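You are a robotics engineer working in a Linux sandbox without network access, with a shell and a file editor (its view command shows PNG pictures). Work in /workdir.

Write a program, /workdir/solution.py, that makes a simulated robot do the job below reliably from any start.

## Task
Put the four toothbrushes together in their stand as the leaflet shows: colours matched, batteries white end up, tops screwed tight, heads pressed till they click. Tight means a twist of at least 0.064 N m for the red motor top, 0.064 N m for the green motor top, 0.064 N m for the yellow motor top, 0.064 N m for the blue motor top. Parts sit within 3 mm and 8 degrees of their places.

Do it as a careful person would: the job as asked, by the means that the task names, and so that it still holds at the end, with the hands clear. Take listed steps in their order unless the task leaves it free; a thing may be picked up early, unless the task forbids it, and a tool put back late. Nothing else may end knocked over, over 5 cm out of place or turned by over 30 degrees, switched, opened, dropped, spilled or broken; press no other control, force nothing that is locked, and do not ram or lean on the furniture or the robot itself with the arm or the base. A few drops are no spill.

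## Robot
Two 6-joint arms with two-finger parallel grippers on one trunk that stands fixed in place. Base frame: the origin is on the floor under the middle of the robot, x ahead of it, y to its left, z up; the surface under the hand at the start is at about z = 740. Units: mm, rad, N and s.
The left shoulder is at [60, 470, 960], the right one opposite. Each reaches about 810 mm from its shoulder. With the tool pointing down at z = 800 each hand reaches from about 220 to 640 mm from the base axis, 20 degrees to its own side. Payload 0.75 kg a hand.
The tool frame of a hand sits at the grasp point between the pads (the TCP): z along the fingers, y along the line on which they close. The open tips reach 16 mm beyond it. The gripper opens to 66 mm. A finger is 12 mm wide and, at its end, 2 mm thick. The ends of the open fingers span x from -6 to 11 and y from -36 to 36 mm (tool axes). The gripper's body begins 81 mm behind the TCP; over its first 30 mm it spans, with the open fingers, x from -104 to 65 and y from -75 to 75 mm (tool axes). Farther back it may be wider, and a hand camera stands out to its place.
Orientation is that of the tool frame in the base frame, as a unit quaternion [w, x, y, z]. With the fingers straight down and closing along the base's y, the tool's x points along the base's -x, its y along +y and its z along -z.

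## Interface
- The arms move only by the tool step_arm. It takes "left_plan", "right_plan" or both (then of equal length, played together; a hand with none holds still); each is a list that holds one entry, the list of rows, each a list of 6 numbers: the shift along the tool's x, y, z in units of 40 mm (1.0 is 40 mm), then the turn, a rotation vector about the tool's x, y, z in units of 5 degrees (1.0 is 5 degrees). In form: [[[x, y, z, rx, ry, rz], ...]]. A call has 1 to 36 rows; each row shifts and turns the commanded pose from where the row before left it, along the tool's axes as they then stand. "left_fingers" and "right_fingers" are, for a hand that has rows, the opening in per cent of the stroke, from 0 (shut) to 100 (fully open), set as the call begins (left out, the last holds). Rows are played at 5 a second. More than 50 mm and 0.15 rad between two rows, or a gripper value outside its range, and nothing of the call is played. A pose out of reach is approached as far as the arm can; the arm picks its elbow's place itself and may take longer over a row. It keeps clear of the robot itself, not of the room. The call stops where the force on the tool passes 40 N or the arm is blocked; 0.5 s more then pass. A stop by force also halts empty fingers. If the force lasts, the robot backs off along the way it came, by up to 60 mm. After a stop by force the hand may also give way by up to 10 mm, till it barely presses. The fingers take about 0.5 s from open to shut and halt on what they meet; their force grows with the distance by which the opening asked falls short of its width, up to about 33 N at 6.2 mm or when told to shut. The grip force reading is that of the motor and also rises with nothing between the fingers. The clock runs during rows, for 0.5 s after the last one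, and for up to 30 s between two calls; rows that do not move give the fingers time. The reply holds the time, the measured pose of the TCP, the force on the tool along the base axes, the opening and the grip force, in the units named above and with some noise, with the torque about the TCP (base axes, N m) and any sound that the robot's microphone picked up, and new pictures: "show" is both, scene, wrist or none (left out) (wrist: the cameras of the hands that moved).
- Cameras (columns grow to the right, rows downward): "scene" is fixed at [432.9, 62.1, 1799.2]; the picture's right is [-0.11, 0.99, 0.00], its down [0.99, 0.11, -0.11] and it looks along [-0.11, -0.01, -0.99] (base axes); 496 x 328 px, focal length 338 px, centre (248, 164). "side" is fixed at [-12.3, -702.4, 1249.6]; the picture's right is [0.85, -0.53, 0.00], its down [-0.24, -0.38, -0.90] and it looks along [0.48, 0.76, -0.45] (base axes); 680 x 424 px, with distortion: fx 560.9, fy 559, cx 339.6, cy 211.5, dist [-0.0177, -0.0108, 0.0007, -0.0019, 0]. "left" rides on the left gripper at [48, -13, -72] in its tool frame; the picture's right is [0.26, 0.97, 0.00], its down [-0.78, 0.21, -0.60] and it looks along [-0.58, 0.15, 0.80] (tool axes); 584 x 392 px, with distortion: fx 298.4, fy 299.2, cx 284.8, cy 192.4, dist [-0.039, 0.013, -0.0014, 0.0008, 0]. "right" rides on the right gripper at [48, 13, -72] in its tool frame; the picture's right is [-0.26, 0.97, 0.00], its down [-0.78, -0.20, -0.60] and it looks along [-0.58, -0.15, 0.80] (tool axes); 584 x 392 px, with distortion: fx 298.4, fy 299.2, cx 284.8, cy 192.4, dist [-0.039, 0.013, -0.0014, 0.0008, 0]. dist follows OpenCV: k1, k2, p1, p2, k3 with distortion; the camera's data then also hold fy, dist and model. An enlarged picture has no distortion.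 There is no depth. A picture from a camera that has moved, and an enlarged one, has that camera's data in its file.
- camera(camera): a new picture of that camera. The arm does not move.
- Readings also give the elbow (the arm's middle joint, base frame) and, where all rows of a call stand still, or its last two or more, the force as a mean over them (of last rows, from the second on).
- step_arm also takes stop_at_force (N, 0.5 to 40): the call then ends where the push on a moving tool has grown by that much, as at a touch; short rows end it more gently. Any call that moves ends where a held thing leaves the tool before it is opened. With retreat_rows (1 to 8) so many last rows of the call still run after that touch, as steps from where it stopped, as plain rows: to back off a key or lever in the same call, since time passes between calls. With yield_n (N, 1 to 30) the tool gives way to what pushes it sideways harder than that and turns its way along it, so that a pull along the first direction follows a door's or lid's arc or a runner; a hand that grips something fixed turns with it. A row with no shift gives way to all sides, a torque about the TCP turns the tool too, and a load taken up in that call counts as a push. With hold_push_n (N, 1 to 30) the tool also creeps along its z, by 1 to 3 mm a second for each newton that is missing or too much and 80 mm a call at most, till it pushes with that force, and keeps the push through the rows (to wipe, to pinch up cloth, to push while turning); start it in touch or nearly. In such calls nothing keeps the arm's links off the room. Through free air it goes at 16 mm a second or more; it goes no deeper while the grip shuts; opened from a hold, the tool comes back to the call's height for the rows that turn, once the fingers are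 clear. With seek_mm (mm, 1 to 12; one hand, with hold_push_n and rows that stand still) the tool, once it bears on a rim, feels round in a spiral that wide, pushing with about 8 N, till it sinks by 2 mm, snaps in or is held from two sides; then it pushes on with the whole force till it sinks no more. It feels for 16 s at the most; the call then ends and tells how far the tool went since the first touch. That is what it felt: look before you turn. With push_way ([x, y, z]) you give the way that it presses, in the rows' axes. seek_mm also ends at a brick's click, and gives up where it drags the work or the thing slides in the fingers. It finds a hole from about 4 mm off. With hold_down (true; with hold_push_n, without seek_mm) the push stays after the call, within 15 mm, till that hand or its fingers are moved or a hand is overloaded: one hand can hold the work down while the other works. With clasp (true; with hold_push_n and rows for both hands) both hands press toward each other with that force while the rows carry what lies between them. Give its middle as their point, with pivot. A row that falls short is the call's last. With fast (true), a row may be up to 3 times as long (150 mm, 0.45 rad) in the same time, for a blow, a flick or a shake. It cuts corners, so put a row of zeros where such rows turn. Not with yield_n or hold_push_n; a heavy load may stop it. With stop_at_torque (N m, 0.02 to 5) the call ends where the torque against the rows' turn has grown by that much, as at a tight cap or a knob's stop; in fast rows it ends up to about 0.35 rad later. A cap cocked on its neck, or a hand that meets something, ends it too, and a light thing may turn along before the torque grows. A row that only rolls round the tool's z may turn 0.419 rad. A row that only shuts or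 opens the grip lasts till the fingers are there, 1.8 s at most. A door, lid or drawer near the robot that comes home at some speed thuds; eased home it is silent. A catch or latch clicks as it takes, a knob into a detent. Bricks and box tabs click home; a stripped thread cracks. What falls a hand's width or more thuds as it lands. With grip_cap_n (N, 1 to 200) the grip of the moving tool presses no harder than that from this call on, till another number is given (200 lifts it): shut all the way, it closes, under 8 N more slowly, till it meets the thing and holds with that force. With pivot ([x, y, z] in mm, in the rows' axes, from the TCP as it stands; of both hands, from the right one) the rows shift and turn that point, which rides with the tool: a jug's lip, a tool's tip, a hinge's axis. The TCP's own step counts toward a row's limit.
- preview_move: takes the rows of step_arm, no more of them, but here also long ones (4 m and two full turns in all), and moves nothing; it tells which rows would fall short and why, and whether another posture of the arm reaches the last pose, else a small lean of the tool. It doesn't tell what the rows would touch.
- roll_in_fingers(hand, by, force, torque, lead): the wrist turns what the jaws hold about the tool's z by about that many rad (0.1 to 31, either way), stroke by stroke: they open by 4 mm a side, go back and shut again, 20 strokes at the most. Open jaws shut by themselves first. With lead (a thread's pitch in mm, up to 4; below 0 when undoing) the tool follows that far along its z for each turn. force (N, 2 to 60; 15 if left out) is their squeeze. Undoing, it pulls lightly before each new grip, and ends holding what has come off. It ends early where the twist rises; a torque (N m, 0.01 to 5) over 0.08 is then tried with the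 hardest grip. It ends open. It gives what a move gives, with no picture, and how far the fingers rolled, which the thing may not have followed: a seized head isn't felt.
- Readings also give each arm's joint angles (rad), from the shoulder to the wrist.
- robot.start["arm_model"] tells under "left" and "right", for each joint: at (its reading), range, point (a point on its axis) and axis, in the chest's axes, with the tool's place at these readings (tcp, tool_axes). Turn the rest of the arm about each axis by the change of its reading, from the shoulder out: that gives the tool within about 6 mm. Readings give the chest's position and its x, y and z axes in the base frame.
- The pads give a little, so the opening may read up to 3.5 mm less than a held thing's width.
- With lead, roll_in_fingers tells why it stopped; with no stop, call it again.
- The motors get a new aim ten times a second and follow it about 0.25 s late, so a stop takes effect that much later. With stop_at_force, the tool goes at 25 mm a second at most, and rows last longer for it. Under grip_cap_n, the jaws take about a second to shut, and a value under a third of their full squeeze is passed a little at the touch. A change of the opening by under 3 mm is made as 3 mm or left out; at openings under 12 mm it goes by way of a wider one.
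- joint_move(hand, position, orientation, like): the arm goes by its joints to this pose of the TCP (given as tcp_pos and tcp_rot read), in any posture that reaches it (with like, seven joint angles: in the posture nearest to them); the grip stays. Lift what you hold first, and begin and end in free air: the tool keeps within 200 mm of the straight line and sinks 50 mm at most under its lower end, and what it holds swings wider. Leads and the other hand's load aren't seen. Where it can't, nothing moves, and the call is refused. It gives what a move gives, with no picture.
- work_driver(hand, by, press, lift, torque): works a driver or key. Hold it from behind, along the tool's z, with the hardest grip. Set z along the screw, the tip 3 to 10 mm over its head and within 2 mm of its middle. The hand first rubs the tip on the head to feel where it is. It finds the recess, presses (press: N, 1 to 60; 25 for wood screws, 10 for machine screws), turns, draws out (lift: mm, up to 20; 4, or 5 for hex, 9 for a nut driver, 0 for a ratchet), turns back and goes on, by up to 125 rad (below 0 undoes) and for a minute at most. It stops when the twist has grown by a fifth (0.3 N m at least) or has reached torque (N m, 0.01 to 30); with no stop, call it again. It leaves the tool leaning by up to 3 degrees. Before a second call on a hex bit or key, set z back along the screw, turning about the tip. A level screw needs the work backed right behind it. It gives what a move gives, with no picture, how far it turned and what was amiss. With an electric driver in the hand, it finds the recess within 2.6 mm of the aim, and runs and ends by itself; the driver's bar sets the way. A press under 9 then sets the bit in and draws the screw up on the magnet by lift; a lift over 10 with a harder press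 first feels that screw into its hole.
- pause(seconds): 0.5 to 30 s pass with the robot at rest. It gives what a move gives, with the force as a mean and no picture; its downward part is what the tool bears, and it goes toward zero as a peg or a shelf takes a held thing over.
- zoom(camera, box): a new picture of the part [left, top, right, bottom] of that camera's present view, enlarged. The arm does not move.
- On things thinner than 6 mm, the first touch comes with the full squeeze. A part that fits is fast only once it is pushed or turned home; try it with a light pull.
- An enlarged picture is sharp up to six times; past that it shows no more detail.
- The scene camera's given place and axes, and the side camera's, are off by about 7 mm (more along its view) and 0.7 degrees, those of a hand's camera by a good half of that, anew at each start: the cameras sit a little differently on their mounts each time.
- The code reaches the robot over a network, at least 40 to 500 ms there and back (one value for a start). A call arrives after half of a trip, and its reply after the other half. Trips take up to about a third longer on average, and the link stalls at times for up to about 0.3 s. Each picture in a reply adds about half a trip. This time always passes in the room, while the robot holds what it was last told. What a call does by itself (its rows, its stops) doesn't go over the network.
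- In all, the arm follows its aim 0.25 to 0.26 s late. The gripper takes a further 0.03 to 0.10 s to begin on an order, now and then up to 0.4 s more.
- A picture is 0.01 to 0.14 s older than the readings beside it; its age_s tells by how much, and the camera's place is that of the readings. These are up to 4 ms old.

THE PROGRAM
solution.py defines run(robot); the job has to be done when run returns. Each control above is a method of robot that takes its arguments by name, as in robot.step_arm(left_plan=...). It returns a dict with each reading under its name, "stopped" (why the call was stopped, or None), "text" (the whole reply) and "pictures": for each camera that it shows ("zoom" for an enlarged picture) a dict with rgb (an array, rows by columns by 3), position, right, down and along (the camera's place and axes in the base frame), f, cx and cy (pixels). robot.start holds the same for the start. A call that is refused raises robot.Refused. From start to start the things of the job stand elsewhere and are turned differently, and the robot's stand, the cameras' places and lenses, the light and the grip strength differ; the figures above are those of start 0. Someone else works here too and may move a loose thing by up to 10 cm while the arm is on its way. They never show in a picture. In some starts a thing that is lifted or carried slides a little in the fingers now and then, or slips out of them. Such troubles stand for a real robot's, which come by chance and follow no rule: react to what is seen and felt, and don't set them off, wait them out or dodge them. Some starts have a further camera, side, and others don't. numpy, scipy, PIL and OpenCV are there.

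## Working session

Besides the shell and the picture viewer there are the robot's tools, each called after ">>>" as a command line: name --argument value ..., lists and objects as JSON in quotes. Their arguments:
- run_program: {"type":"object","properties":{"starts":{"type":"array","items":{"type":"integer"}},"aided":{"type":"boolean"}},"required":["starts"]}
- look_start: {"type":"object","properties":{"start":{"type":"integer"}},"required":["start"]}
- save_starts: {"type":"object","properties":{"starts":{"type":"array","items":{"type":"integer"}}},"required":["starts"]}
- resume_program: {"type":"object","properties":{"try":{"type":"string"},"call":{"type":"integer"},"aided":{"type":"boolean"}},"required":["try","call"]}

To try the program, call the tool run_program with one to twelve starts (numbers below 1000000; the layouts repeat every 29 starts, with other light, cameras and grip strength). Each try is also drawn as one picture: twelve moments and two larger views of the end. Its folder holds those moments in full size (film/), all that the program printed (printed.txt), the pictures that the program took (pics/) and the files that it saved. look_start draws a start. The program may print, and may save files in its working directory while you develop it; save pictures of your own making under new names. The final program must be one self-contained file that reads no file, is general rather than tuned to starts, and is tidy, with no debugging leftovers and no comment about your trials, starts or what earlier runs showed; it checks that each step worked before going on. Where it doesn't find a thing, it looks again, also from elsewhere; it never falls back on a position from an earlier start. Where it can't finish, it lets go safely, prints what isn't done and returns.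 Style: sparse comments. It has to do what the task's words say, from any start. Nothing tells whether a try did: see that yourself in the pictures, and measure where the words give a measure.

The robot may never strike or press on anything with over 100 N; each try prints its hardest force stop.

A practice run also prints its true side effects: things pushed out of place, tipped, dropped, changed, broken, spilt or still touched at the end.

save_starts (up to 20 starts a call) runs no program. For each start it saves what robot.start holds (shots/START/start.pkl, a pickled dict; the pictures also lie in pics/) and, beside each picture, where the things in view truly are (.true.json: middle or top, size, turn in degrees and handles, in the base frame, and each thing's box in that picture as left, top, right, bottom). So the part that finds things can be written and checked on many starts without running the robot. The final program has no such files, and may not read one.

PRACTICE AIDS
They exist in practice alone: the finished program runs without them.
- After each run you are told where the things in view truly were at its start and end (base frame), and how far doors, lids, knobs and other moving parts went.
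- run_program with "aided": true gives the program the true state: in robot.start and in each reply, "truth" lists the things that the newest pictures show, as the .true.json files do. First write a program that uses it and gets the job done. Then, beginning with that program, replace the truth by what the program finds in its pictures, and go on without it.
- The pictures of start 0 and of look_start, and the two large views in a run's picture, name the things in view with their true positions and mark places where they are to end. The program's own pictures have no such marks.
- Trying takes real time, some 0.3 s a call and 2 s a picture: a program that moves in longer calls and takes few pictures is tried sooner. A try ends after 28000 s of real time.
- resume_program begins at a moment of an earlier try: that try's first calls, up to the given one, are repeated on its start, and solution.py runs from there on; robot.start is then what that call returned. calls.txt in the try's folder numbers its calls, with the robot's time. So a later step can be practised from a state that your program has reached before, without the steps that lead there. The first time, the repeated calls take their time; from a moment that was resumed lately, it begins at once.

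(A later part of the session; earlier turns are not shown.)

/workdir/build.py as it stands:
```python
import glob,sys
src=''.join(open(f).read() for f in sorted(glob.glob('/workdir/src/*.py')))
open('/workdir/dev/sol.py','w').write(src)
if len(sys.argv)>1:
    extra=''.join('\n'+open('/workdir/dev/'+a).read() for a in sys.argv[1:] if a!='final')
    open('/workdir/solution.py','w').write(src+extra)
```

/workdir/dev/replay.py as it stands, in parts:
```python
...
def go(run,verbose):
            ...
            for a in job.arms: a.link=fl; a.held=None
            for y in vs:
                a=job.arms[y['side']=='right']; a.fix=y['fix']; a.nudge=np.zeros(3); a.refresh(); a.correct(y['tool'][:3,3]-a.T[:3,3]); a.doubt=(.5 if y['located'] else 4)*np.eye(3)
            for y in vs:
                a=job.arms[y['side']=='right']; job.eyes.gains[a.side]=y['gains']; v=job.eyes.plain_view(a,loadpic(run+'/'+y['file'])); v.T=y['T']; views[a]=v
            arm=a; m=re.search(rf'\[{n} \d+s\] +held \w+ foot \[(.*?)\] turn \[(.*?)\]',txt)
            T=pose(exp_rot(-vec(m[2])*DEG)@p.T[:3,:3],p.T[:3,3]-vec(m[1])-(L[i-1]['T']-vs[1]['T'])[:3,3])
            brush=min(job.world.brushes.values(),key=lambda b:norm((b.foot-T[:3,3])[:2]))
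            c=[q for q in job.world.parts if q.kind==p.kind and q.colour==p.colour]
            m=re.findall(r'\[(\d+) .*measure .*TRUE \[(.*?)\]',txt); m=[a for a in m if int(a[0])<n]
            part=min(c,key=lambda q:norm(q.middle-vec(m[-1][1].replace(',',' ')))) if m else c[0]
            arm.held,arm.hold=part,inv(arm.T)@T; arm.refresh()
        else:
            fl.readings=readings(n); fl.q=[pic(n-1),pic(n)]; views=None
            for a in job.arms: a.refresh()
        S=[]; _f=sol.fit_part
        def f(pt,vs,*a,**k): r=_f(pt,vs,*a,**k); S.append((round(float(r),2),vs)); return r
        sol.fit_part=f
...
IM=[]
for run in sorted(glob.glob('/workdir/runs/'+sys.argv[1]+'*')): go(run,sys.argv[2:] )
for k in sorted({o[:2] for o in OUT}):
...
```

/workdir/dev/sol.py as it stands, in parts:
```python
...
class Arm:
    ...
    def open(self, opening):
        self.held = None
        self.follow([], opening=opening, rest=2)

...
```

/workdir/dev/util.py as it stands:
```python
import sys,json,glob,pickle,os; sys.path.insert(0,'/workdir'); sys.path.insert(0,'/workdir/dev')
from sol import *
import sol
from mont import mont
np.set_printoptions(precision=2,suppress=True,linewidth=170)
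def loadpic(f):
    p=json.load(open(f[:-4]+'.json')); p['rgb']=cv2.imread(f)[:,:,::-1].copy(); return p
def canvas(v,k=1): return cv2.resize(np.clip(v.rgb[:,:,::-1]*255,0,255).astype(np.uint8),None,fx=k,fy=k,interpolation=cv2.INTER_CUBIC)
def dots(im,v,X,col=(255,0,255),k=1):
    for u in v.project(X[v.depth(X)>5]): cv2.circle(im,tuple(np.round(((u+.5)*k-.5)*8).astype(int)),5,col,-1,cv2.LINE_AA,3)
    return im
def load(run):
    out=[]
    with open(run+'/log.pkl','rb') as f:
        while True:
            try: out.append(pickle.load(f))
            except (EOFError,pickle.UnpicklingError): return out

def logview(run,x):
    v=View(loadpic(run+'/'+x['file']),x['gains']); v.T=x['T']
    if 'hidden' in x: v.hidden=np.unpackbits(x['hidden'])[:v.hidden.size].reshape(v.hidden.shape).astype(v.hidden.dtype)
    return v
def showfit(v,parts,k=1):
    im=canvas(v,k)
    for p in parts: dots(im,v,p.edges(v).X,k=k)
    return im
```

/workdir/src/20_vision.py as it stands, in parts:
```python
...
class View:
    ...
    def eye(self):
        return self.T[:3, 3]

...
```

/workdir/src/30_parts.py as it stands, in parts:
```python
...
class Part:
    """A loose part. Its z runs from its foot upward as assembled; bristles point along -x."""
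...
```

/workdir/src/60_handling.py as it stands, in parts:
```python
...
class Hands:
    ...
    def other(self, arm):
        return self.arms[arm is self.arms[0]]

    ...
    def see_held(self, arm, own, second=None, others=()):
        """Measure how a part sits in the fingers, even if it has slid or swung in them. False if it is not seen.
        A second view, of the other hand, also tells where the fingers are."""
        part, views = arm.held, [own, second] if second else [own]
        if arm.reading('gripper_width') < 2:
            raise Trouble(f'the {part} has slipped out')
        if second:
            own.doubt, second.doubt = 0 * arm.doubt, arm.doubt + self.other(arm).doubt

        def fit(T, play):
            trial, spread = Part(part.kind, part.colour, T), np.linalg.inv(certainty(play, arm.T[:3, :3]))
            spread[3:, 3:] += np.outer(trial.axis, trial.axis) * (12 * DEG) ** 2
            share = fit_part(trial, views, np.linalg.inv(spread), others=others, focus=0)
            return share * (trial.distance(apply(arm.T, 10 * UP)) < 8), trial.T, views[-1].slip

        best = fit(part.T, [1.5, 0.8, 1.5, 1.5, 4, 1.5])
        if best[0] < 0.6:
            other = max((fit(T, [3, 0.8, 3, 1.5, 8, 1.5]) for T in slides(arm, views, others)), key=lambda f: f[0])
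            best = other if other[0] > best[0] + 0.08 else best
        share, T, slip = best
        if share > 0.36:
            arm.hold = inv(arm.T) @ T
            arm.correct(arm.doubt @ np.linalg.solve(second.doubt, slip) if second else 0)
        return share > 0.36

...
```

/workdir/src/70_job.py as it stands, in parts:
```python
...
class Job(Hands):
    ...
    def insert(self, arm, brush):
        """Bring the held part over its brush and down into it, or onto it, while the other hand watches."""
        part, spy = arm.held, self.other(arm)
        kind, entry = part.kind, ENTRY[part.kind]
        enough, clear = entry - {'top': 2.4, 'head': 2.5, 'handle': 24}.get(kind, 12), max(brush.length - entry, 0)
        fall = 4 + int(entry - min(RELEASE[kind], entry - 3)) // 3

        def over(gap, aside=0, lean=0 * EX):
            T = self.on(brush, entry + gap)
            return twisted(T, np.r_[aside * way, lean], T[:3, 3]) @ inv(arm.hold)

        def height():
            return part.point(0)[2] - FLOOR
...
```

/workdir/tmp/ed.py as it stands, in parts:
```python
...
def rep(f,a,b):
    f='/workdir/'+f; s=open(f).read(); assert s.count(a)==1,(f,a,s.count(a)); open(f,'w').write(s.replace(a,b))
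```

```bash
cd /workdir && export OMP_NUM_THREADS=1 OPENBLAS_NUM_THREADS=1 && python3 - <<'E'
import re
s=open('dev/replay.py').read()
s=s.replace("""            c=[q for q in job.world.parts if q.kind==p.kind and q.colour==p.colour]
""","""            c=[q for q in job.world.parts if q.kind==p.kind and q.colour==p.colour] or [Part(p.kind,p.colour,T)]
""")
open('dev/replay.py','w').write(s)
E
python3 build.py log.py >/dev/null; time python3 dev/replay.py 032 top 2>&1 | tail -70
```

```text
rt4 341 top   1 [nan nan nan nan] [0.65, 0.61, 0.81] 3
rt4 347 top   1 [nan nan nan nan] [0.87, 0.84, 0.79] 3
rt4 352 top F 1 [nan nan nan nan] [0.4, 0.0, 0.72] 3
rt4 356 top   1 [nan nan nan nan] [0.21, 0.14, 0.78] 3
t42 165 top F 1 [nan nan nan nan] [0.68, 0.69, 0.76] 3
t42 169 top   1 [nan nan nan nan] [0.66, 0.79, 0.8] 3
t42 174 top   1 [nan nan nan nan] [0.76, 0.78, 0.78] 3
t42 179 top F 1 [nan nan nan nan] [0.38, 0.44, 0.69] 3
t42 183 top   1 [nan nan nan nan] [0.2, 0.1, 0.73] 3
t42 205 top F 1 [nan nan nan nan] [0.42, 0.08, 0.63] 3
t42 209 top   1 [nan nan nan nan] [0.3, 0.0, 0.74] 3
t42 235 top F 1 [nan nan nan nan] [0.0, 0.12, 0.74] 3
t42 239 top   1 [nan nan nan nan] [0.27, 0.19, 0.77] 3
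t60 148 top F 1 [ 0.3 -0.4  0.6 -0.5] [0.8, 0.67, 0.77] 3
t60 152 top   1 [ 0.5 -0.4 -0.6  1.8] [0.48, 0.67, 0.84] 3
t60 161 top   1 [ 2.3 -0.6 -0.2  2.9] [0.28, 0.89, 0.85] 3
t60 166 top F 1 [nan nan nan nan] [0.42, 0.0, 0.79] 3
t60 170 top   1 [nan nan nan nan] [0.07, 0.16, 0.75] 3
t60 217 top F 1 [nan nan nan nan] [0.31, 0.0, 0.67] 3
t60 221 top   1 [nan nan nan nan] [0.11, 0.2, 0.68] 3
t60 263 top F 1 [nan nan nan nan] [0.42, 0.0, 0.68] 3
t60 267 top   1 [nan nan nan nan] [0.0, 0.26, 0.75] 3
t74 157 top F 1 [ 1.2 -1.5 -0.5 -0.1] [0.76, 0.0, 0.8] 3
t74 161 top   1 [ 0.6 -1.  -0.1 -1.1] [0.36, 0.64, 0.74] 3
t74 171 top   1 [ 3.8  6.9  0.6 -0.4] [0.54, 0.75, 0.54, 0.11] 11
t74 178 top   1 [-0.6  0.   0.   0.3] [0.81, 0.89, 0.75] 3
t74 183 top F 1 [nan nan nan nan] [0.42, 0.0, 0.67] 3
t74 187 top   1 [nan nan nan nan] [0.0, 0.25, 0.68] 3
t74 237 top F 1 [nan nan nan nan] [0.43, 0.2, 0.67] 3
t74 241 top   1 [nan nan nan nan] [0.26, 0.04, 0.72] 3
t90 153 top F 1 [ 0.2 -1.5  0.2 -0.8] [0.7, 0.0, 0.81] 3
t90 157 top   1 [ 0.  -1.2 -0.5 -1. ] [0.43, 0.65, 0.8] 3
t90 166 top   1 [-0.2 -1.1 -0.4 -1.5] [0.17, 0.65, 0.79] 3
t90 177 top   1 [-0.5 -1.5 -0.2 -0.8] [0.44, 0.62, 0.79] 3
t90 187 top   1 [ 1.  -0.7  0.1 -1.4] [0.23, 0.59, 0.79] 3
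t90 196 top   1 [-0.6 -0.8 -1.1 -1.2] [0.38, 0.61, 0.81] 3
t90 221 top F 1 [ 0.3 -1.  -0.1 -0.1] [0.72, 0.65, 0.75] 3
t90 225 top   1 [-0.1 -2.9 -0.6 -0.4] [0.61, 0.63, 0.59, 0.56] 11
t90 235 top   1 [ 0.2 -2.4 -0.9 -0. ] [0.57, 0.67, 0.62] 3
t90 245 top   1 [-0.3 -2.3 -0.7 -0.3] [0.63, 0.65, 0.61] 3
t90 254 top   1 [-0.6 -1.9 -0.7 -0.5] [0.0, 0.63, 0.63] 3
t90 264 top   1 [-1.  -2.4 -1.1  0.2] [0.0, 0.63, 0.68] 3
t90 300 top F 1 [-0.9 -0.6  0.6  1. ] [0.72, 0.59, 0.79] 3
t90 304 top   1 [ 0.5 -0.7 -1.  -1.4] [0.6, 0.67, 0.67] 3
t90 313 top   1 [ 1.5  0.4 -0.7 -3. ] [0.49, 0.66, 0.65] 3
t90 325 top   1 [ 0.2 -0.5  0.4  4.5] [0.58, 0.74, 0.55, 0.66] 11
t90 334 top   1 [ 0.5  0.4 -0.5 -0.3] [0.59, 0.71, 0.67] 3
t90 343 top   1 [ 0.4 -0.6  0.1 -0.3] [0.61, 0.72, 0.73] 3
t96 153 top F 1 [ 0.2 -1.1 -0.2 -1.4] [0.76, 0.44, 0.75] 3
t96 157 top   1 [ 0.1 -0.7 -0.1 -0.8] [0.33, 0.78, 0.84] 3
t96 162 top   1 [-0.6 -1.6 -0.2  0.2] [0.87, 0.88, 0.78] 3
t96 167 top F 1 [nan nan nan nan] [0.37, 0.0, 0.73] 3
t96 171 top   1 [nan nan nan nan] [0.0, 0.46, 0.79] 3
t96 192 top F 1 [nan nan nan nan] [0.38, 0.0, 0.74] 3
t96 196 top   1 [nan nan nan nan] [0.0, 0.19, 0.74] 3
t96 245 top F 1 [nan nan nan nan] [0.02, 0.23, 0.8] 3
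t96 249 top   1 [nan nan nan nan] [0.11, 0.04, 0.76] 3
t96 254 top   1 [nan nan nan nan] [0.0, 0.0, 0.79] 3
t96 259 top F 1 [nan nan nan nan] [0.01, 0.0, 0.82] 3
t96 263 top   1 [nan nan nan nan] [0.11, 0.11, 0.76] 3
t96 268 top   1 [nan nan nan nan] [0.0, 0.21, 0.79] 3
t96 273 top F 1 [nan nan nan nan] [0.01, 0.0, 0.82] 3
t96 277 top   1 [nan nan nan nan] [0.28, 0.04, 0.72] 3
t96 282 top   1 [nan nan nan nan] [0.0, 0.15, 0.82] 3
('battery', False) 53 seen 52 searched 8 median [-0.1 -0.1  0.3  0. ] p80 [1.1 0.6 0.6 1.1] max [4.  1.8 2.4 6. ]
('battery', True) 40 seen 40 searched 7 median [-0.  -0.1  0.5  0.3] p80 [1.1 0.7 0.9 1. ] max [3.3 1.6 1.6 3.3]
('handle', False) 35 seen 35 searched 0
('handle', True) 36 seen 36 searched 2
('top', False) 80 seen 80 searched 11 median [ 0.2 -0.7 -0.2 -0.5] p80 [1.6 2.6 1.  1.4] max [14.1 30.3  7.1  4.5]
('top', True) 40 seen 40 searched 2 median [ 0.3 -1.1  0.  -0.6] p80 [1.4 1.4 0.5 1.1] max [2.5 1.5 0.6 1.4]
real	0m59.658s
user	0m55.550s
sys	0m1.027s
```

```bash
cd /workdir && cat src/40_arm.py
```

```text
# ---------------------------------------------------------------- arms

UPPER_ARM, FOREARM, HAND = np.array([59.55, 0, 300]), 300.0, 199.744
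TOOL = rot_y(np.pi / 2)
DOWN = rot_y(np.pi)
STROKE = 66.0
JOINTS = [0, 1, 3, 4, 5, 6]
# calibration: shift of the base, joint offsets, sag of the joints per N m, camera mount
SPREAD = np.r_[[12, 12, 6], np.array([2, 1, 1, 4, 2, 3]) * DEG,
               np.array([1e-3, 0.04, 0.08, 0.5, 0.5, 0.5]) * DEG, [4, 4, 6], [0.45 * DEG] * 3]
SOFTNESS = 1e-3 / np.array([200, 270, 450, 150, 300, 20])
SLACK = certainty([0.3, 0.3, 0.3, 0.07, 0.07, 0.07])


class Link:
    """The robot and its latest readings."""

    def __init__(self, robot):
        self.robot, self.readings = robot, robot.start

    def call(self, control, **arguments):
        try:
            reply = getattr(self.robot, control)(**arguments)
        except self.robot.Refused as refusal:
            raise Trouble(f'{control} was refused: {refusal}') from None
        if 'left_tcp_pos' in reply:
            self.readings = reply
        return reply


class Arm:
    """An arm with its calibration. q are true joint angles, read and command those of the motors."""

    def __init__(self, link, side):
        self.link, self.side, self.sign = link, side, 1 if side == 'right' else -1
        start = link.readings
        model = start['arm_model'][side]
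        self.shoulder = np.add(start['chest position'], model['point'][1]).round()
        self.low, self.high = np.array(model['range'])[JOINTS].T
        self.mount = inv(self.read_pose()) @ camera_pose(start['pictures'][side])
        self.fix, self.spread = np.zeros(len(SPREAD)), np.diag(SPREAD ** 2)
        self.sightings = []
        self.opening, self.held, self.hold = STROKE, None, None
        self.nudge, self.doubt = np.zeros(3), 4 * np.eye(3)
        self.refresh()
        self.command, self.sense, self.wider = self.read, np.ones(6), np.zeros(6)

    def reading(self, name):
        return self.link.readings[f'{self.side}_{name}']

    def read_pose(self):
        return pose(Rotation.from_quat(np.roll(self.reading('tcp_rot'), -1)).as_matrix(),
                    self.reading('tcp_pos'))

    def chain(self, q):
        """The tool's pose, a point on each joint's axis, and the axes."""
        s = self.sign
        R1 = rot_z(s * q[0])
        elbow = self.shoulder + R1 @ rot_y(q[1]) @ UPPER_ARM
        R3 = R1 @ rot_y(q[1] + q[2] - np.pi / 2)
        wrist = elbow + FOREARM * R3[:, 0]
        R5 = R3 @ rot_x(s * q[3]) @ rot_y(q[4])
        T = pose(R5 @ rot_x(s * q[5]) @ TOOL, wrist + HAND * R5[:, 0])
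        return (T, np.array([self.shoulder, self.shoulder, elbow, wrist, wrist, wrist]),
                np.array([s * UP, R1[:, 1], R1[:, 1], s * R3[:, 0], R5[:, 1], s * R5[:, 0]]))

    def jacobian(self, q, about):
        _, points, axes = self.chain(q)
        return np.vstack([np.cross(axes, about - self.base - points).T, axes.T])

    def weight(self, q):
        """Roughly the torque of gravity at each joint."""
        T, points, axes = self.chain(q)
        moment = np.zeros((6, 3))
        for mass, centre, joints in ((0.8, 0.3 * points[1] + 0.7 * points[2], 2),
                                     (0.8, points[2:4].mean(0), 3),
                                     (0.9, apply(T, [-8, 0, -105]), 6)):
            moment[:joints] += mass * (centre - points[:joints])
        return 0.00981 * (moment[:, 0] * axes[:, 1] - moment[:, 1] * axes[:, 0])

    def error(self, q):
        return self.fix[3:9] + self.fix[9:15] * self.weight(q)

    @property
    def base(self):
        return self.fix[:3] + self.nudge

    def tool(self, q):
        return shifted(self.chain(q)[0], self.base)

    @property
    def camera(self):
        """The camera's pose in the tool's axes."""
        return self.mount @ pose(exp_rot(self.fix[18:]), self.fix[15:18])

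    def solve_all(self, T):
        """Joint angles for poses of the tool, and the room that they leave to every limit."""
        x, y, z = np.moveaxis(T[..., :3, 3] - self.base - HAND * T[..., :3, 2] - self.shoulder, -1, 0)
        a, r = norm(UPPER_ARM), np.hypot(x, y)
        d = np.hypot(r, z)
        lean = np.arctan2(r, z) - np.arccos(np.clip((a * a + d * d - FOREARM ** 2) / (2 * a * d), -1, 1))
        heading, pitch = np.arctan2(y, x), np.arctan2(a * np.cos(lean) - z, r - a * np.sin(lean))
        M = np.swapaxes(rot_z(heading) @ rot_y(pitch), -1, -2) @ T[..., :3, :3] @ TOOL.T
        q2, s = lean - np.arctan2(UPPER_ARM[0], UPPER_ARM[2]), self.sign
        q = np.stack([s * heading, q2, pitch + np.pi / 2 - q2, s * np.arctan2(M[..., 1, 0], -M[..., 2, 0]),
                      np.arccos(np.clip(M[..., 0, 0], -1, 1)), s * np.arctan2(M[..., 0, 1], M[..., 0, 2])], -1)
        motors = q - self.fix[3:9]
        room = np.minimum(motors - self.low, self.high - motors).min(-1)
        return q, np.min([room, (a + FOREARM - 1 - d) / 100, (r - 110) / 200, (q[..., 4] - 0.2) / 2], 0)

    def solve(self, T, margin=0.05):
        q, room = self.solve_all(T)
        return q if room > margin else None

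    def refresh(self):
        """Take in the readings; the tool's pose adds digits to the joint angles."""
        q, T = np.array(self.reading('joint angles'))[JOINTS], self.read_pose()
        model = self.chain(q)[0]
        scale = np.array([10] * 3 + [1600] * 3)
        J = self.jacobian(q, model[:3, 3] + self.base) * scale[:, None]
        self.read = q + np.linalg.solve(J.T @ J + np.eye(6) * 1e7,
                                        J.T @ (twist(model, T, model[:3, 3]) * scale))
        self.q = self.read + self.error(self.read)
        self.T = self.tool(self.q)
        if self.held:
            self.held.T = self.T @ self.hold

    def balls(self, opening=0):
        """The hand and what it holds, in the tool's axes."""
        hand = hand_balls(max(self.reading('gripper_width'), opening), self.sign)
        return np.vstack([hand, self.held.balls(self.hold)]) if self.held else hand

    def bulk(self, *poses):
        """The forearm as it stands and the hand, there and at more poses, as balls."""
        elbow, wrist = self.chain(self.q)[1][2:4] + self.base
        forearm = np.c_[np.linspace(elbow, wrist, 8), np.full(8, 42)]
        return np.vstack([forearm] + [placed(T, self.balls()) for T in (self.T, *poses)])

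    def aim(self, target, distance, R, down=-0.25):
        """The pose with these axes from which the camera sees the target ahead of the fingers."""
        C = self.camera
        return pose(R, target - R @ (distance * C[:3, :3] @ unit([0, down, 1]) + C[:3, 3]))

    def correct(self, shift):
        """Take the hand to lie this far from where it was thought to be, until it travels on."""
        self.nudge = self.nudge + shift
        self.refresh()

    def camera_at(self, read):
        """The camera's true pose at these motor angles and its change with the calibration."""
        q = read + self.error(read)
        T = self.tool(q) @ self.camera
        J = self.jacobian(q, T[:3, 3])
        return T, np.hstack([np.eye(6, 3), J, J * self.weight(read), np.kron(np.eye(2), T[:3, :3])])

    def learn(self, read, T, H, g):
        """Add a sighting of the stand and fit the calibration to all of them."""
        slack = H @ np.linalg.inv(H + SLACK)
        self.sightings.append((read, T, H - slack @ H, g - slack @ g))
        self.nudge = np.zeros(3)
        for _ in range(4 if len(self.sightings) < 10 else 1):
            A, b = np.diag(SPREAD ** -2.0), -self.fix / SPREAD ** 2
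            for read, T, H, g in self.sightings:
                model, J = self.camera_at(read)
                off = twist(T, model, T[:3, 3])
                trust = 1 if len(self.sightings) < 10 else 1 / (1 + off @ H @ off / 60)
                A, b = A + trust * J.T @ H @ J, b + trust * J.T @ (g - H @ off)
            self.spread = np.linalg.inv(A)
            self.fix = self.fix + self.spread @ b
        self.refresh()

    def lag(self, q, sense):
        """How far friction leaves the motors from their command as they turn up (1) or down (-1)."""
        load = self.weight(q)[1]
        return np.where(sense > 0, [-2.3, -1.3 * load, -5.5, -2, 0.5, -3],
                        [2.3, 3.7 * load, 2.5, 2, 4, 3]) * 1e-3 - sense * self.wider

    def follow(self, path, opening=None, rest=0, free=True, **options):
        """Go through true joint angles, one to a row, with commands that take up the friction."""
        at, before, commands = self.read, self.sense, [self.command]
        for q in path:
            want = q - self.error(q)
            moves = np.abs(want - at) > 8e-4
            self.sense = np.where(moves, np.sign(want - at), self.sense)
            at = np.where(moves, want, at)
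            commands.append(np.where(moves, at - self.lag(q, self.sense), commands[-1]))
        reply = self.play(commands + commands[-1:] * rest, opening, **options)
        if free:
            surprise = (self.read - at) * (commands[-1] != commands[0])
            self.command = self.command + 0.55 * surprise
            self.wider = np.clip(self.wider - 0.06 * surprise * (self.sense - before), -1.5e-3, 6e-3)
        return reply

    def play(self, commands, opening=None, show=None, **options):
        """Send a chain of motor commands, of which the first is the present one."""
        rows, A = [], self.chain(commands[0])[0]
        for a, b in zip(commands, commands[1:]):
            D, roll = inv(A) @ self.chain(b)[0], (a == b)[:5].all()
            count = int(max(norm(D[:3, 3]) / 44, norm(log_rot(D[:3, :3])) / (0.4 if roll else 0.135))) + 1
            for k in range(1, count + 1):
                B = self.chain(a + (b - a) * k / count)[0]
                D, A = inv(A) @ B, B
                rows.append(np.r_[D[:3, 3] / 40, log_rot(D[:3, :3]) / (5 * DEG)].round(9).tolist())
        if opening is not None and not self.held:
            self.opening = float(np.clip(opening, 0, STROKE))
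            options[f'{self.side}_fingers'] = 100 * self.opening / STROKE
        rows = rows or [[0.0] * 6]
        while rows:
            batch, rows = rows[:36], rows[36:]
            if show and not rows:
                options['show'] = show
            reply = self.link.call('step_arm', **{f'{self.side}_plan': [batch]}, **options)
            if reply['stopped']:
                break
        self.refresh()
        self.command = commands[-1]
        if reply['stopped']:
            self.command = self.read
        elif 'hold_push_n' in options:
            self.recover_command(A[:3, :3])
        if reply['stopped'] and 'hold_push_n' not in options:
            raise Trouble(reply['stopped'])
        return reply

    def recover_command(self, R):
        """A push has moved the command. It has kept its axes R; the joints with little play tell the rest."""
        guess = self.read - self.lag(self.q, self.sense)
        J = self.jacobian(guess, np.zeros(3))[3:]
        gain = J.T * np.array([2, 14, 6, 3, 3, 4])[:, None] ** 2
        self.command = guess + gain @ np.linalg.solve(J @ gain, log_rot(R @ self.chain(guess)[0][:3, :3].T))

    def straight(self, T, step=20, start=None):
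        """Joint angles along the straight way to a pose, or None."""
        A = self.T if start is None else start
        d = twist(A, T, A[:3, 3])
        count = int(max(norm(d[:3]) / step, norm(d[3:]) / 0.1)) + 1
        path = [self.solve(twisted(A, d * k / count, A[:3, 3]), 0) for k in range(count + 1)]
        if any(q is None for q in path) or np.abs(np.diff(path, axis=0)).max() > 0.6:
            return None
        return path[1:]

    def swing(self, q, start=None):
        """Joint angles along an even turn of all joints, easing out at the end."""
        q0 = self.q if start is None else start
        poses = [self.chain(q0 + (q - q0) * t)[0] for t in np.linspace(0, 1, 7)]
        steps = np.array([twist(a, b, a[:3, 3]) for a, b in zip(poses, poses[1:])])
        count = int(6 * max(norm(steps[:, :3]).max() / 40, norm(steps[:, 3:]).max() / 0.13)) + 1
        return [q0 + (q - q0) * t for t in np.r_[1:count, count - 0.3, count] / count]

    def foot(self, T):
        """The point that fine moves are for: the foot of the held part, else the grasp point."""
        return (T @ self.hold if self.held else T)[:3, 3]

    def line(self, T, step=20, **options):
        """Go straight. The shoulder has much play, so the other joints spare it a small turn back."""
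        path = self.straight(T, step)
        if path is None:
            raise Trouble('the straight way is out of reach')
        ahead = (np.array(path)[:, 1] - self.q[1]) * self.sense[1]
        behind = np.maximum.accumulate(np.maximum(ahead, 0)) - ahead
        if behind.max() < 0.01:
            K = np.linalg.inv(self.jacobian(path[-1], self.foot(T))) * [0.15, 0.15, 0.7, 0.01, 0.01, 0.01]
            path = path + np.outer(behind * self.sense[1], K @ K[1] / (K[1] @ K[1]))
        return self.follow(path, **options)

    def settle(self, T, step, across, along, way=UP, **options):
        """Go to a pose, and correct till it is met closely enough across a way and along it."""
        self.line(T, step, rest=1, **options)
        for _ in range(3):
            off = self.foot(T) - self.foot(self.T)
            if norm(np.cross(off, way)) < across and abs(off @ way) < along:
                break
            self.line(shifted(T, -np.clip(off @ way, -along / 2, along / 2) * way), rest=1)
        if norm(self.foot(T) - self.foot(self.T)) > along + 6:
            raise Trouble(f'the {self.side} hand does not get to its place')

    def close(self, width, force=200):
        self.follow([], opening=0, rest=3, grip_cap_n=force)
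        if not self.grips(width):
            raise Trouble('the fingers did not close on the part')

    def grips(self, width):
        return -3.5 < self.reading('gripper_width') - width < 1.5

    def open(self, opening):
        self.held = None
        self.follow([], opening=opening, rest=2)

    def bear_down(self, force, path=(), rest=0, **options):
        """Keep pushing straight down, through a path or at rest. The shoulder's play is taken up first."""
        self.sense = np.where(np.arange(6) == 1, 1, self.sense)
        play = (self.read - self.lag(self.q, self.sense) - self.command) * (np.arange(6) == 1)
        if play[1] > 0.008:
            self.play([self.command, self.command + play])
        return self.follow(path, rest=rest, free=False, hold_push_n=force,
                           push_way=(-self.T[2, :3]).tolist(), **options)

    def draw(self, poses, rest):
        """Go through some poses while bearing down lightly, and go on bearing down."""
        path, start = [], self.T
        for T in poses:
            T = shifted(T, (self.foot(self.T) - self.foot(T))[2] * UP)
            leg, start = self.straight(T, 1.6, start), T
            if leg is None:
                raise Trouble('the straight way is out of reach')
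            path += leg
        path = np.array(path)
        path[:, 1] = np.maximum.accumulate(np.maximum(path[:, 1], self.q[1]))
        self.bear_down(2.5, [self.q] * 2 + list(path), rest)

    def press(self, forces):
        """Press straight down with one force after the other, till it clicks; then ease off."""
        start, trim = self.T, np.zeros(6)
        J = self.jacobian(self.q, start[:3, 3])
        self.sense = np.where(J[2] < 0, 1, -1)
        lag = self.lag(self.q, self.sense)
        for force in forces:
            T = shifted(start, (self.T[2, 3] - start[2, 3]) * UP)
            q = self.solve_all(T)[0]
            reply = self.play([self.command] + [q - self.error(q) - lag - force * SOFTNESS * J[2] + trim] * 3)
            trim += 0.7 * np.linalg.solve(J, twist(self.T, T, T[:3, 3]) * [1, 1, 0, 1, 1, 1])
            clicked = any(word in reply['text'] for word in ('click', 'snap'))
            if clicked:
                break
        self.play([self.command] + [self.read - lag] * 2)
        return clicked
```

```bash
cd /workdir && sed -n 1,75p src/30_parts.py && sed -n 280,300p src/60_handling.py && grep -n "DRAW\|RELEASE\|PLACING" src/*.py | head -20
```

```text
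# ---------------------------------------------------------------- parts

class Solid:
    """A body of revolution about z: rows of height, radius and the colour up to the next row."""

    def __init__(self, rows, T=np.eye(4), bore=None):
        self.s, self.r = np.array([row[:2] for row in rows], float).T
        self.colours = [row[2] for row in rows[:-1]]
        self.T, self.bore = T, bore

    def distance(self, T, X):
        """Roughly the signed distance from the surface, where T is the pose of the whole part."""
        L = apply(inv(T @ self.T), X)
        s, r = L[..., 2], np.hypot(L[..., 0], L[..., 1])
        d = np.inf
        for s0, s1, r0, r1 in zip(self.s, self.s[1:], self.r, self.r[1:]):
            if s1 > s0:
                a, b = r - np.interp(s, (s0, s1), (r0, r1)), np.maximum(s0 - s, s - s1)
                d = np.minimum(d, np.hypot(np.maximum(a, 0), np.maximum(b, 0))
                               + np.minimum(np.maximum(a, b), 0))
        return d

    def slices(self, T):
        T = T @ self.T
        rims = [circle(apply(T, [0, 0, s]), r, T[:3, :3], 16)[0] for s, r in zip(self.s, self.r)]
        return [np.vstack(pair) for pair in zip(rims, rims[1:])]

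    def balls(self):
        s = np.linspace(self.s[0], self.s[-1], int((self.s[-1] - self.s[0]) / 6) + 3)[1:-1]
        r = np.minimum(np.interp(s, self.s, self.r), np.minimum(s - self.s[0], self.s[-1] - s))
        rims = [circle(self.s[k] * UP, self.r[k] - 1, count=8)[0] for k in (0, -1)]
        return np.c_[apply(self.T, np.vstack([np.outer(s, UP), *rims])), np.r_[r, np.ones(16)]]

    def surface(self):
        out = circle(0, 1, count=8)[0]
        count = int((self.s[-1] - self.s[0]) / 9) + 2
        rings = [(s, np.interp(s, self.s, self.r), out, self.colours[np.searchsorted(self.s, s) - 1])
                 for s in self.s[0] + (np.arange(count) + 0.5) / count * (self.s[-1] - self.s[0])]
        if self.r[-1] < 9:
            rings += [(self.s[k], 0.7 * self.r[k], 0 * out + way, self.colours[k]) for k, way in ((0, -UP), (-1, UP))]
        X, normals, names = map(np.concatenate, zip(*[(s * UP + r * out, n, [c] * 8) for s, r, n, c in rings if c]))
        return apply(self.T, X), normals @ self.T[:3, :3].T, names

    def outline(self, T, eye, colour, spacing):
        """The edges that are seen from the eye: outer outline, borders of colours, bore."""
        T = T @ self.T
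        p, a = T[:3, 3], T[:3, 2]
        h = (eye - p) @ a
        e1 = unit(eye - p - h * a + 1e-6)
        e2, rho = np.cross(a, e1), (eye - p) @ e1
        axes = np.c_[e1, e2, a]
        names = [colour if c == 'own' else c for c in self.colours]
        normals = unit(np.c_[np.diff(self.s), -np.diff(self.r)])
        normals = np.vstack([[0, -1], normals, [0, 1]])
        names = [names[0]] + names + [names[-1]]
        outer, inner = [], []
        for k, (s, r) in enumerate(zip(self.s, self.r)):
            X, along, out = circle(p + s * a, r, axes, int(2 * np.pi * r / spacing) + 6)
            (r0, s0), (r1, s1) = normals[k:k + 2]
            below = r0 * (rho * out @ e1 - r) + s0 * (h - s) > 0
            above = r1 * (rho * out @ e1 - r) + s1 * (h - s) > 0
            way = out * (r0 + r1) + a * (s0 + s1)
            for shown, name in ((below & ~above, names[k]), (above & ~below, names[k + 1])):
                outer.append((X[shown], along[shown], way[shown], name))
            for name, other, sign in ((names[k], names[k + 1], 1), (names[k + 1], names[k], -1)):
                if name in HUES and other == 'light':
                    front = dot(out, unit(eye - X)) > 0.15
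                    inner.append((X[front], along[front], sign * a, name))
            if k + 1 < len(self.s) and r1 > 0.5:
                t = np.linspace(0, 1, int((self.s[k + 1] - s) / spacing) + 3)[1:-1, None]
                ss, rr = s + t * (self.s[k + 1] - s), r + t * (self.r[k + 1] - r)
                c = (r - s1 * (h - s) / r1) / rho
                for sign in (1, -1) if abs(c) < 1 else ():
        self.withdraw(arm, prefer=-arm.T[:3, 2])

    def put_away(self, arm):
        """Set down whatever a hand holds, on the handiest free spot."""
        part, opening = arm.held, WIDTH[arm.held.kind] + 10
        goals = np.array([T @ pose(rot_z(SPINS)) for T in Planner(self.world, [arm], part).rest_poses()])
        for drop in (0, 4, 10, 20):
            there = shifted(goals.reshape(-1, 4, 4), drop * UP)
            cost = self.world.cost(arm, there @ inv(arm.hold), opening, PLACING, [part])
            cost += 30 * bool(drop) * there[:, 2, 2]
            if cost.min() < np.inf:
                self.stale = self.stale or drop > 0
                return self.set_down(arm, there[cost.argmin()], opening)
        raise Trouble(f'there is no place for the {part}')

    def let_go(self):
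        """Bring both hands to a safe, empty state, whatever has happened."""
        for arm in sorted(self.arms, key=lambda arm: -arm.T[2, 3]):
            for _ in range(3):
                try:
                    if arm.held and arm.reading('gripper_width') < 2:
src/30_parts.py:99:RELEASE = {'handle': 0, 'battery': 56, 'top': 76, 'ring': 131, 'head': 135.3}
src/55_plans.py:15:DRAW = {'handle': (-1.8, 1.5), 'battery': (-1.8, 5), 'top': (-3, 7), 'ring': (0, 0), 'head': (0, 0)}
src/55_plans.py:18:PLACING = [(0, 0), (0, 20), (0, 45), (0, 70)]
src/55_plans.py:132:        return (self.costs(arm, goal, PLACING) + (TILTS[:, None] / 1.1) ** 2
src/55_plans.py:196:        cost = (world.cost(arm, end, arm.reading('gripper_width'), PLACING[:2], [arm.held])
src/60_handling.py:288:            cost = self.world.cost(arm, there @ inv(arm.hold), opening, PLACING, [part])
src/70_job.py:40:        fall = 4 + int(entry - min(RELEASE[kind], entry - 3)) // 3
src/70_job.py:49:        way, tried, (before, beyond) = EX, [], DRAW[kind]
src/70_job.py:54:                                        [arm.T, over(clear + 7), over(RELEASE[kind] - entry)], tried))
src/70_job.py:56:                if self.world.cost(arm, over(0), arm.reading('gripper_width'), PLACING[:2], [part]) == np.inf:
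src/70_job.py:190:        goal = self.on(brush, RELEASE[part.kind])
src/70_job.py:245:            return Planner(self.world, self.arms, self.choose(kind, brush)).plan(self.on(brush, RELEASE[kind])).cost
```

```bash
cd /workdir && sed -n 75,216p src/30_parts.py
```

```text
                for sign in (1, -1) if abs(c) < 1 else ():
                    out = c * e1 + sign * np.sqrt(1 - c * c) * e2
                    outer.append((p + ss * a + rr * out, r1 * a - s1 * out, r1 * out + s1 * a,
                                  names[k + 1]))
        for s, r, sign in self.bore or ():
            if sign * (h - s) > 0.3 * rho:
                inner.append((*circle(p + s * a, r, axes, 16), 'dark'))
        return outer, inner


DISC = pose(rot_y(-np.pi / 2), (0, 0, 62))
SHAPES = {
    'handle': [Solid([(0, 12.87, 'own'), (70, 12.87, 'own'), (70, 10, 'own'), (80, 9.8)],
                     bore=[(80, 8.15, 1)])],
    'battery': [Solid([(0, 7, 'own'), (40.6, 7.08, 'light'), (40.7, 7.27, 'light'), (49, 7.27)])],
    'top': [Solid([(0, 12.95, 'own'), (4, 13.15, 'light'), (10, 13.3, 'light'), (16.8, 13.2, 'own'),
                   (18, 12.95, 'own'), (40, 12.95, 'own'), (56.2, 9.4, 'own'), (56.2, 2, ''), (80, 2)])],
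    'ring': [Solid([(0, 8.4, 'own'), (8.8, 8.4)], bore=[(0, 2.6, -1), (8.8, 2.6, 1)])],
    'head': [Solid([(0, 7, 'light'), (19.5, 7.05, 'light'), (44, 3.7, 'light'), (57, 3.6)]),
             Solid([(-3.4, 6.65, 'light'), (3, 6.6, 'cyan'), (3.1, 6.05, 'cyan'), (10, 6.05)], DISC)]}
LENGTH = {'handle': 80, 'battery': 50, 'top': 80, 'ring': 8.8, 'head': 69}
WIDTH = {'handle': 25.8, 'battery': 14.2, 'top': 26, 'ring': 16.8, 'head': 14.1}
# heights on a brush: where a part's foot enters, where the part is let go and where it ends
ENTRY = {'handle': 28, 'battery': 80, 'top': 80, 'ring': 150, 'head': 150}
RELEASE = {'handle': 0, 'battery': 56, 'top': 76, 'ring': 131, 'head': 135.3}
SEAT = {'handle': 0, 'battery': 38, 'top': 70, 'ring': 126.4, 'head': 135.3}
PITCH = 2.0
TABLE, MAT, DECK, FLOOR = 740.0, 750.0, 786.0, 758.0


class Part:
    """A loose part. Its z runs from its foot upward as assembled; bristles point along -x."""

    def __init__(self, kind, colour, T):
        self.kind, self.colour, self.T = kind, colour, T
        self.solids, self.length = SHAPES[kind], LENGTH[kind]
        self.covered = -np.inf

    def __str__(self):
        return self.kind if self.kind in ('battery', 'head') else f'{self.colour} {self.kind}'

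    @property
    def axis(self):
        return self.T[:3, 2]

    @property
    def middle(self):
        return self.point(self.length / 2)

    def point(self, s):
        return self.T[:3, 3] + s * self.T[:3, 2]

    def distance(self, X):
        return np.min([solid.distance(self.T, X) for solid in self.solids], 0)

    def balls(self, T):
        return placed(T, np.vstack([solid.balls() for solid in self.solids]))

    def hull(self):
        return np.vstack([X for solid in self.solids for X in solid.slices(self.T)])

    def surface(self):
        """Points on the surface in the part's own axes, their normals and their colours."""
        X, normals, names = map(np.concatenate, zip(*[solid.surface() for solid in self.solids]))
        return X, normals, np.where(names == 'own', self.colour, names)

    def paint(self, view, mask, grow=0):
        for solid in self.solids:
            for X in solid.slices(self.T):
                view.paint(mask, X, grow)

    def edges(self, view):
        spacing = max(1.2, 3 * view.depth(self.middle) / view.f)
        outlines = [s.outline(self.T, view.eye, self.colour, spacing) for s in self.solids]
        outer = [piece for o in outlines for piece in o[0]]
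        edges = Edges(outer + [piece for o in outlines for piece in o[1]])
        beside = edges.X + 0.4 * edges.normals(view.eye)
        ray = unit(beside - view.eye)
        run = np.linspace(-1, 1, 41) * np.abs(np.linspace(-1, 1, 41)) * self.length
        hit = self.distance(beside[:, None] + run[:, None] * ray[:, None]) < 0
        is_outer = np.arange(len(beside)) < sum(len(piece[0]) for piece in outer)
        covered = np.where(is_outer, hit.any(1), hit[:, run < -3].any(1))
        spaced = np.diff(np.cumsum(norm(np.cross(edges.along, ray)) + 0.1) // 1, prepend=0) > 0
        return edges.keep(spaced & ~covered & (edges.name != '') & (edges.X[:, 2] > self.covered))


class Brush(Part):
    """What stands in one hole of the stand so far."""

    def __init__(self, colour, foot):
        self.kind, self.colour, self.T, self.foot = 'brush', colour, pose(p=foot), foot
        self.solids, self.length, self.covered = [], 0, DECK + 1
        self.kinds, self.slack, self.newcomer, self.clicked = [], 0, None, False

    def add(self, kind):
        lift = pose(p=SEAT[kind] * UP)
        for solid in map(copy, SHAPES[kind]):
            solid.T = lift @ solid.T
            self.solids.append(solid)
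        self.length = max(self.length, SEAT[kind] + LENGTH[kind])
        self.kinds.append(kind)
        self.slack = 2 * (kind == 'top')


def fit_part(part, views, prior, reaches=(4, 2.5, 1.5, 0.8, 0.5), others=(), focus=None):
    """Move a part onto its outlines in the views; prior is the information about its present pose.
    Outlines may swell a little, far ones do not tell the range of the point at the height focus, and
    each of several views may slip by its doubt. Gives the share of the edges that are in place."""
    start, masks = part.T, [np.zeros_like(view.hidden) for view in views]
    for view, mask in zip(views, masks):
        for other in others:
            nearer = norm(other.middle - view.eye) < norm(part.middle - view.eye)
            if other is not part and (nearer or other.colour == part.colour):
                other.paint(view, mask, 2)
    sights = [part.point(part.length / 2 if focus is None else focus) - view.eye for view in views]
    errors = np.zeros((len(views), 5))
    for reach in reaches:
        T, about = part.T, part.middle
        H, g = prior.copy(), prior @ twist(T, start, about)
        counts, sums = [], []
        for view, mask, sight, error in zip(views, masks, sights, errors):
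            scale = view.f / max(view.depth(about), 25)
            pixels = np.clip(reach * scale, 2, 40)
            part.T = shifted(T, error[:3] + error[4] * unit(sight))
            edges = part.edges(view)
            edges.keep(view.at(mask, view.project(edges.X)) == 0)
            offset, J, count = edges.search(view, pixels, about)
            J = np.c_[J, J[:, :3], norm(J[:, :3]), J[:, :3] @ unit(sight)]
            left = offset - J[:, 9] * error[3]
            weight = robust(left, pixels / 2) * 2
            Hv, gv = J.T @ (J * weight[:, None]), J.T @ (weight * (left + J[:, 6:] @ error))
            spread = block_diag(view.doubt * (len(views) > 1) + 1e-8 * np.eye(3), 0.04 ** 2, (norm(sight) / 130) ** 6)
            slack = np.linalg.inv(Hv[6:, 6:] + np.linalg.inv(spread))
            H, g = H + Hv[:6, :6] - Hv[:6, 6:] @ slack @ Hv[6:, :6], g + gv[:6] - Hv[:6, 6:] @ slack @ gv[6:]
            sums.append((slack, Hv[6:, :6], gv[6:]))
            counts.append(((np.abs(left) < max(1.2, 0.5 * scale)).sum(), count))
        step = np.linalg.solve(H, g)
        part.T, errors = twisted(T, step, about), [slack @ (gv - Hv @ step) for slack, Hv, gv in sums]
    for view, error, (agree, expected) in zip(views, errors, counts):
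        view.slip, view.share = error[:3], agree / (expected + 6)
    agree, expected = np.sum(counts, 0)
    return agree / (expected + 6)
```

```bash
cd /workdir && export OMP_NUM_THREADS=1 OPENBLAS_NUM_THREADS=1 && sed -i "s#glob.glob('/workdir/runs/'+sys.argv\[1\]+'\*')#glob.glob('/workdir/runs/'+sys.argv[1]+('' if 'start' in sys.argv[1] else '*'))#" dev/replay.py && SHOW="153 157 166 225" python3 dev/replay.py 032_start90 2>&1 | tail -8
```

```text
('battery', False) 3 seen 3 searched 0 median [ 0.1 -0.5  0.5 -0.1] p80 [0.5 0.6 0.6 0.2] max [0.5 0.7 0.6 0.2]
('battery', True) 3 seen 3 searched 0 median [ 0.2 -1.  -0.   0.1] p80 [0.3 1.  0.3 0.3] max [0.3 1.  0.3 0.4]
('handle', False) 3 seen 3 searched 0
('handle', True) 3 seen 3 searched 0
('top', False) 15 seen 15 searched 2 median [ 0.  -1.1 -0.6 -0.5] p80 [0.7 2.3 0.9 1.5] max [1.5 2.9 1.1 4.5]
('top', True) 3 seen 3 searched 0 median [ 0.2 -1.   0.2 -0.1] p80 [0.6 1.3 0.4 0.9] max [0.9 1.5 0.6 1. ]
```

View /workdir/tmp/m.png

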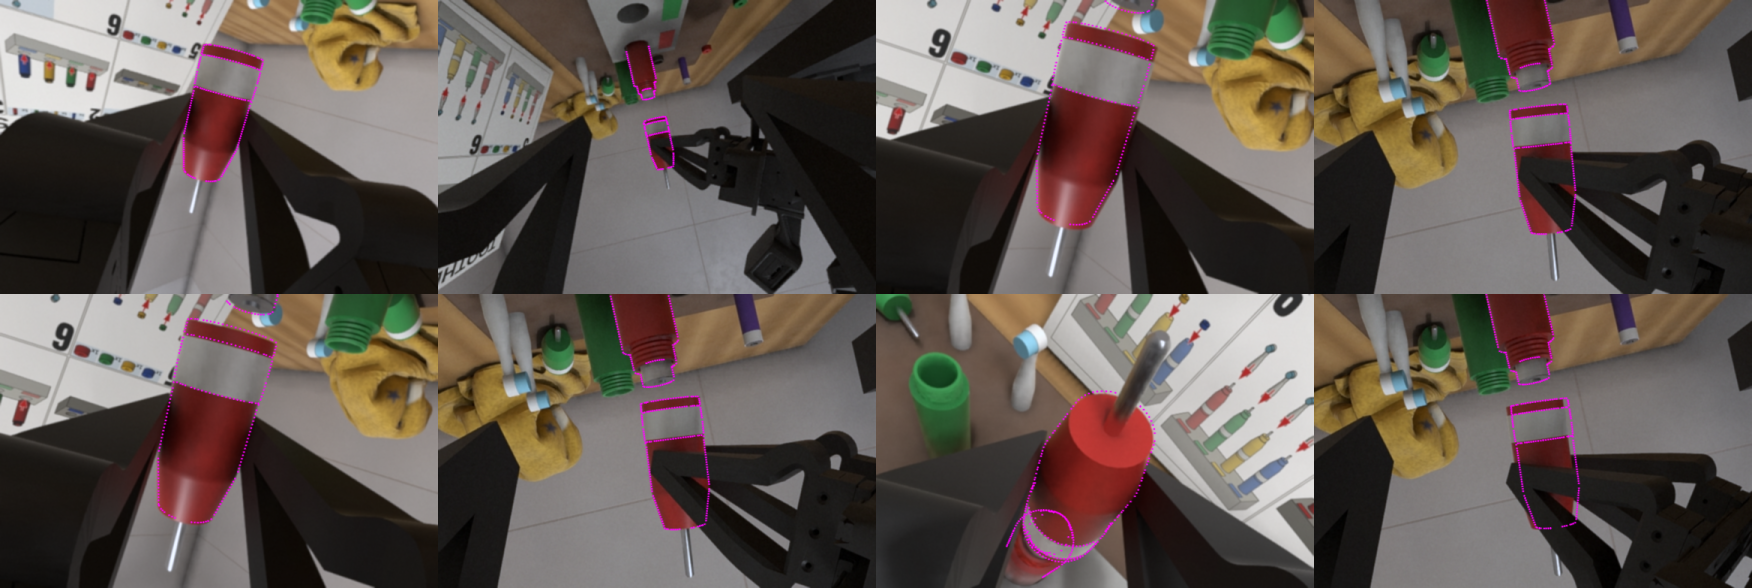

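```bash
cd /workdir && export OMP_NUM_THREADS=1 OPENBLAS_NUM_THREADS=1 && python3 - <<'E'
import sys; sys.path.insert(0,'tmp')
from ed import *
rep('src/60_handling.py',"""        if second:
            own.doubt, second.doubt = 0 * arm.doubt, arm.doubt + self.other(arm).doubt
""","""        if second:
            arm.doubt = arm.doubt + 0.4 * np.eye(3)
            own.doubt, second.doubt = 0 * arm.doubt, arm.doubt + self.other(arm).doubt
""")
rep('src/70_job.py',"{'top': 2.4, 'head': 2.5, 'handle': 24}","{'top': 2, 'head': 2.5, 'handle': 24}")
E
python3 build.py log.py >/dev/null; python3 dev/replay.py 032 top 2>&1 | grep -v "nan nan" | tail -70
```

```text
112 170 top F 1 [ 1.6 -1.3 -0.4 -1.2] [0.74, 0.0, 0.79] 3
112 174 top   1 [ 1.  -1.  -0.4 -0.8] [0.35, 0.76, 0.79] 3
112 184 top   1 [-14.7  27.3   5.1  -0.7] [0.48, 0.75, 0.38, 0.16] 11
112 194 top   1 [-14.   26.6   1.5  -1.3] [0.0, 0.71, 0.42, 0.3] 11
112 204 top   1 [-12.9  24.8   2.7  -0.5] [0.0, 0.71, 0.4, 0.17] 11
112 210 top   1 [-10.6  27.8   4.7  -0.4] [0.51, 0.72, 0.39, 0.08] 11
112 215 top F 1 [ 2.4 -1.2  0.  -0.6] [0.86, 0.0, 0.79] 3
112 219 top   1 [ 1.2 -1.   0.3 -0.5] [0.28, 0.75, 0.78] 3
112 228 top   1 [ 0.8 -0.3  0.2 -0.8] [0.17, 0.63, 0.78] 3
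112 237 top   1 [ 0.6 -0.2 -0.3 -1.1] [0.25, 0.59, 0.78] 3
112 246 top   1 [ 0.4 -0.2 -0.4 -0.9] [0.17, 0.68, 0.77] 3
112 251 top   1 [-1.9 -0.4  2.4  0.3] [0.8, 0.83, 0.73] 3
t30 250 top F 1 [ 1.3  0.2  0.2 -0.9] [0.53, 0.0, 0.77] 3
t30 254 top   1 [ 1.4  0.3 -0.9 -1.1] [0.6, 0.2, 0.77] 3
t30 262 top   1 [ 1.2 -0.  -1.3  0.6] [0.73, 0.49, 0.4, 0.12] 11
t60 148 top F 1 [ 0.5 -0.5  0.7 -0.3] [0.8, 0.67, 0.78] 3
t60 152 top   1 [ 0.8 -0.3 -0.6  1.8] [0.48, 0.67, 0.85] 3
t60 161 top   1 [ 2.8 -0.8 -0.   3. ] [0.39, 0.89, 0.91] 3
t74 157 top F 1 [ 1.2 -1.5 -0.5 -0.1] [0.76, 0.0, 0.8] 3
t74 161 top   1 [ 0.5 -1.  -0.1 -1.1] [0.26, 0.64, 0.74] 3
t74 171 top   1 [ 1.6 -0.7  0.8 -0.3] [0.43, 0.75, 0.77] 3
t74 178 top   1 [-0.6  0.  -0.1  0.3] [0.81, 0.89, 0.78] 3
t90 153 top F 1 [ 0.2 -1.5  0.2 -0.8] [0.7, 0.0, 0.81] 3
t90 157 top   1 [ 0.  -1.2 -0.5 -1. ] [0.41, 0.65, 0.8] 3
t90 166 top   1 [-0.2 -1.1 -0.4 -1.5] [0.23, 0.65, 0.79] 3
t90 177 top   1 [-0.5 -1.5 -0.2 -0.8] [0.43, 0.62, 0.79] 3
t90 187 top   1 [ 1.  -0.7  0.1 -1.4] [0.21, 0.59, 0.79] 3
t90 196 top   1 [-0.7 -0.8 -1.2 -1.2] [0.37, 0.61, 0.81] 3
t90 221 top F 1 [ 0.2 -1.2 -0.1 -0.2] [0.72, 0.65, 0.75] 3
t90 225 top   1 [-0.3 -2.1 -0.7 -0.4] [0.57, 0.63, 0.63] 3
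t90 235 top   1 [ 0.3 -2.1 -0.9 -0. ] [0.58, 0.67, 0.62] 3
t90 245 top   1 [-0.4 -1.8 -0.7 -0.3] [0.6, 0.65, 0.62] 3
t90 254 top   1 [-0.8 -1.2 -0.8 -0.6] [0.0, 0.63, 0.71] 3
t90 264 top   1 [-1.4 -1.8 -1.2  0. ] [0.0, 0.63, 0.74] 3
t90 300 top F 1 [-0.8 -0.7  0.6  1.1] [0.72, 0.59, 0.79] 3
t90 304 top   1 [ 0.7 -0.4 -1.  -2.5] [0.58, 0.67, 0.65] 3
t90 313 top   1 [ 1.6  0.3 -0.7 -3. ] [0.5, 0.66, 0.63] 3
t90 325 top   1 [ 2.2 -0.4  0.4 -2.9] [0.6, 0.74, 0.63] 3
t90 334 top   1 [ 0.   0.3 -0.6 -3.4] [0.46, 0.71, 0.62] 3
t90 343 top   1 [ 0.1 -0.8  0.1 -0.8] [0.46, 0.72, 0.67] 3
t96 153 top F 1 [ 0.2 -1.1 -0.2 -1.4] [0.76, 0.44, 0.75] 3
t96 157 top   1 [ 0.1 -0.7 -0.1 -0.8] [0.33, 0.78, 0.84] 3
t96 162 top   1 [-0.  -1.5 -0.5  0.3] [0.87, 0.88, 0.77] 3
('battery', False) 53 seen 53 searched 6 median [-0.2 -0.1  0.3  0.1] p80 [1.2 0.5 0.7 0.9] max [3.3 1.1 2.3 4.9]
('battery', True) 40 seen 39 searched 7 median [-0.1 -0.1  0.5  0.3] p80 [1.  0.7 0.9 1.2] max [3.3 1.4 1.7 3.3]
('handle', False) 35 seen 35 searched 0
('handle', True) 36 seen 36 searched 2
('top', False) 80 seen 80 searched 6 median [ 0.1 -0.7 -0.3 -0.8] p80 [1.7 1.8 1.2 1.5] max [14.7 27.8  5.1  3.4]
('top', True) 40 seen 40 searched 2 median [ 0.5 -1.2  0.  -0.6] p80 [1.4 1.4 0.6 1.1] max [2.4 1.5 0.7 1.4]
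```

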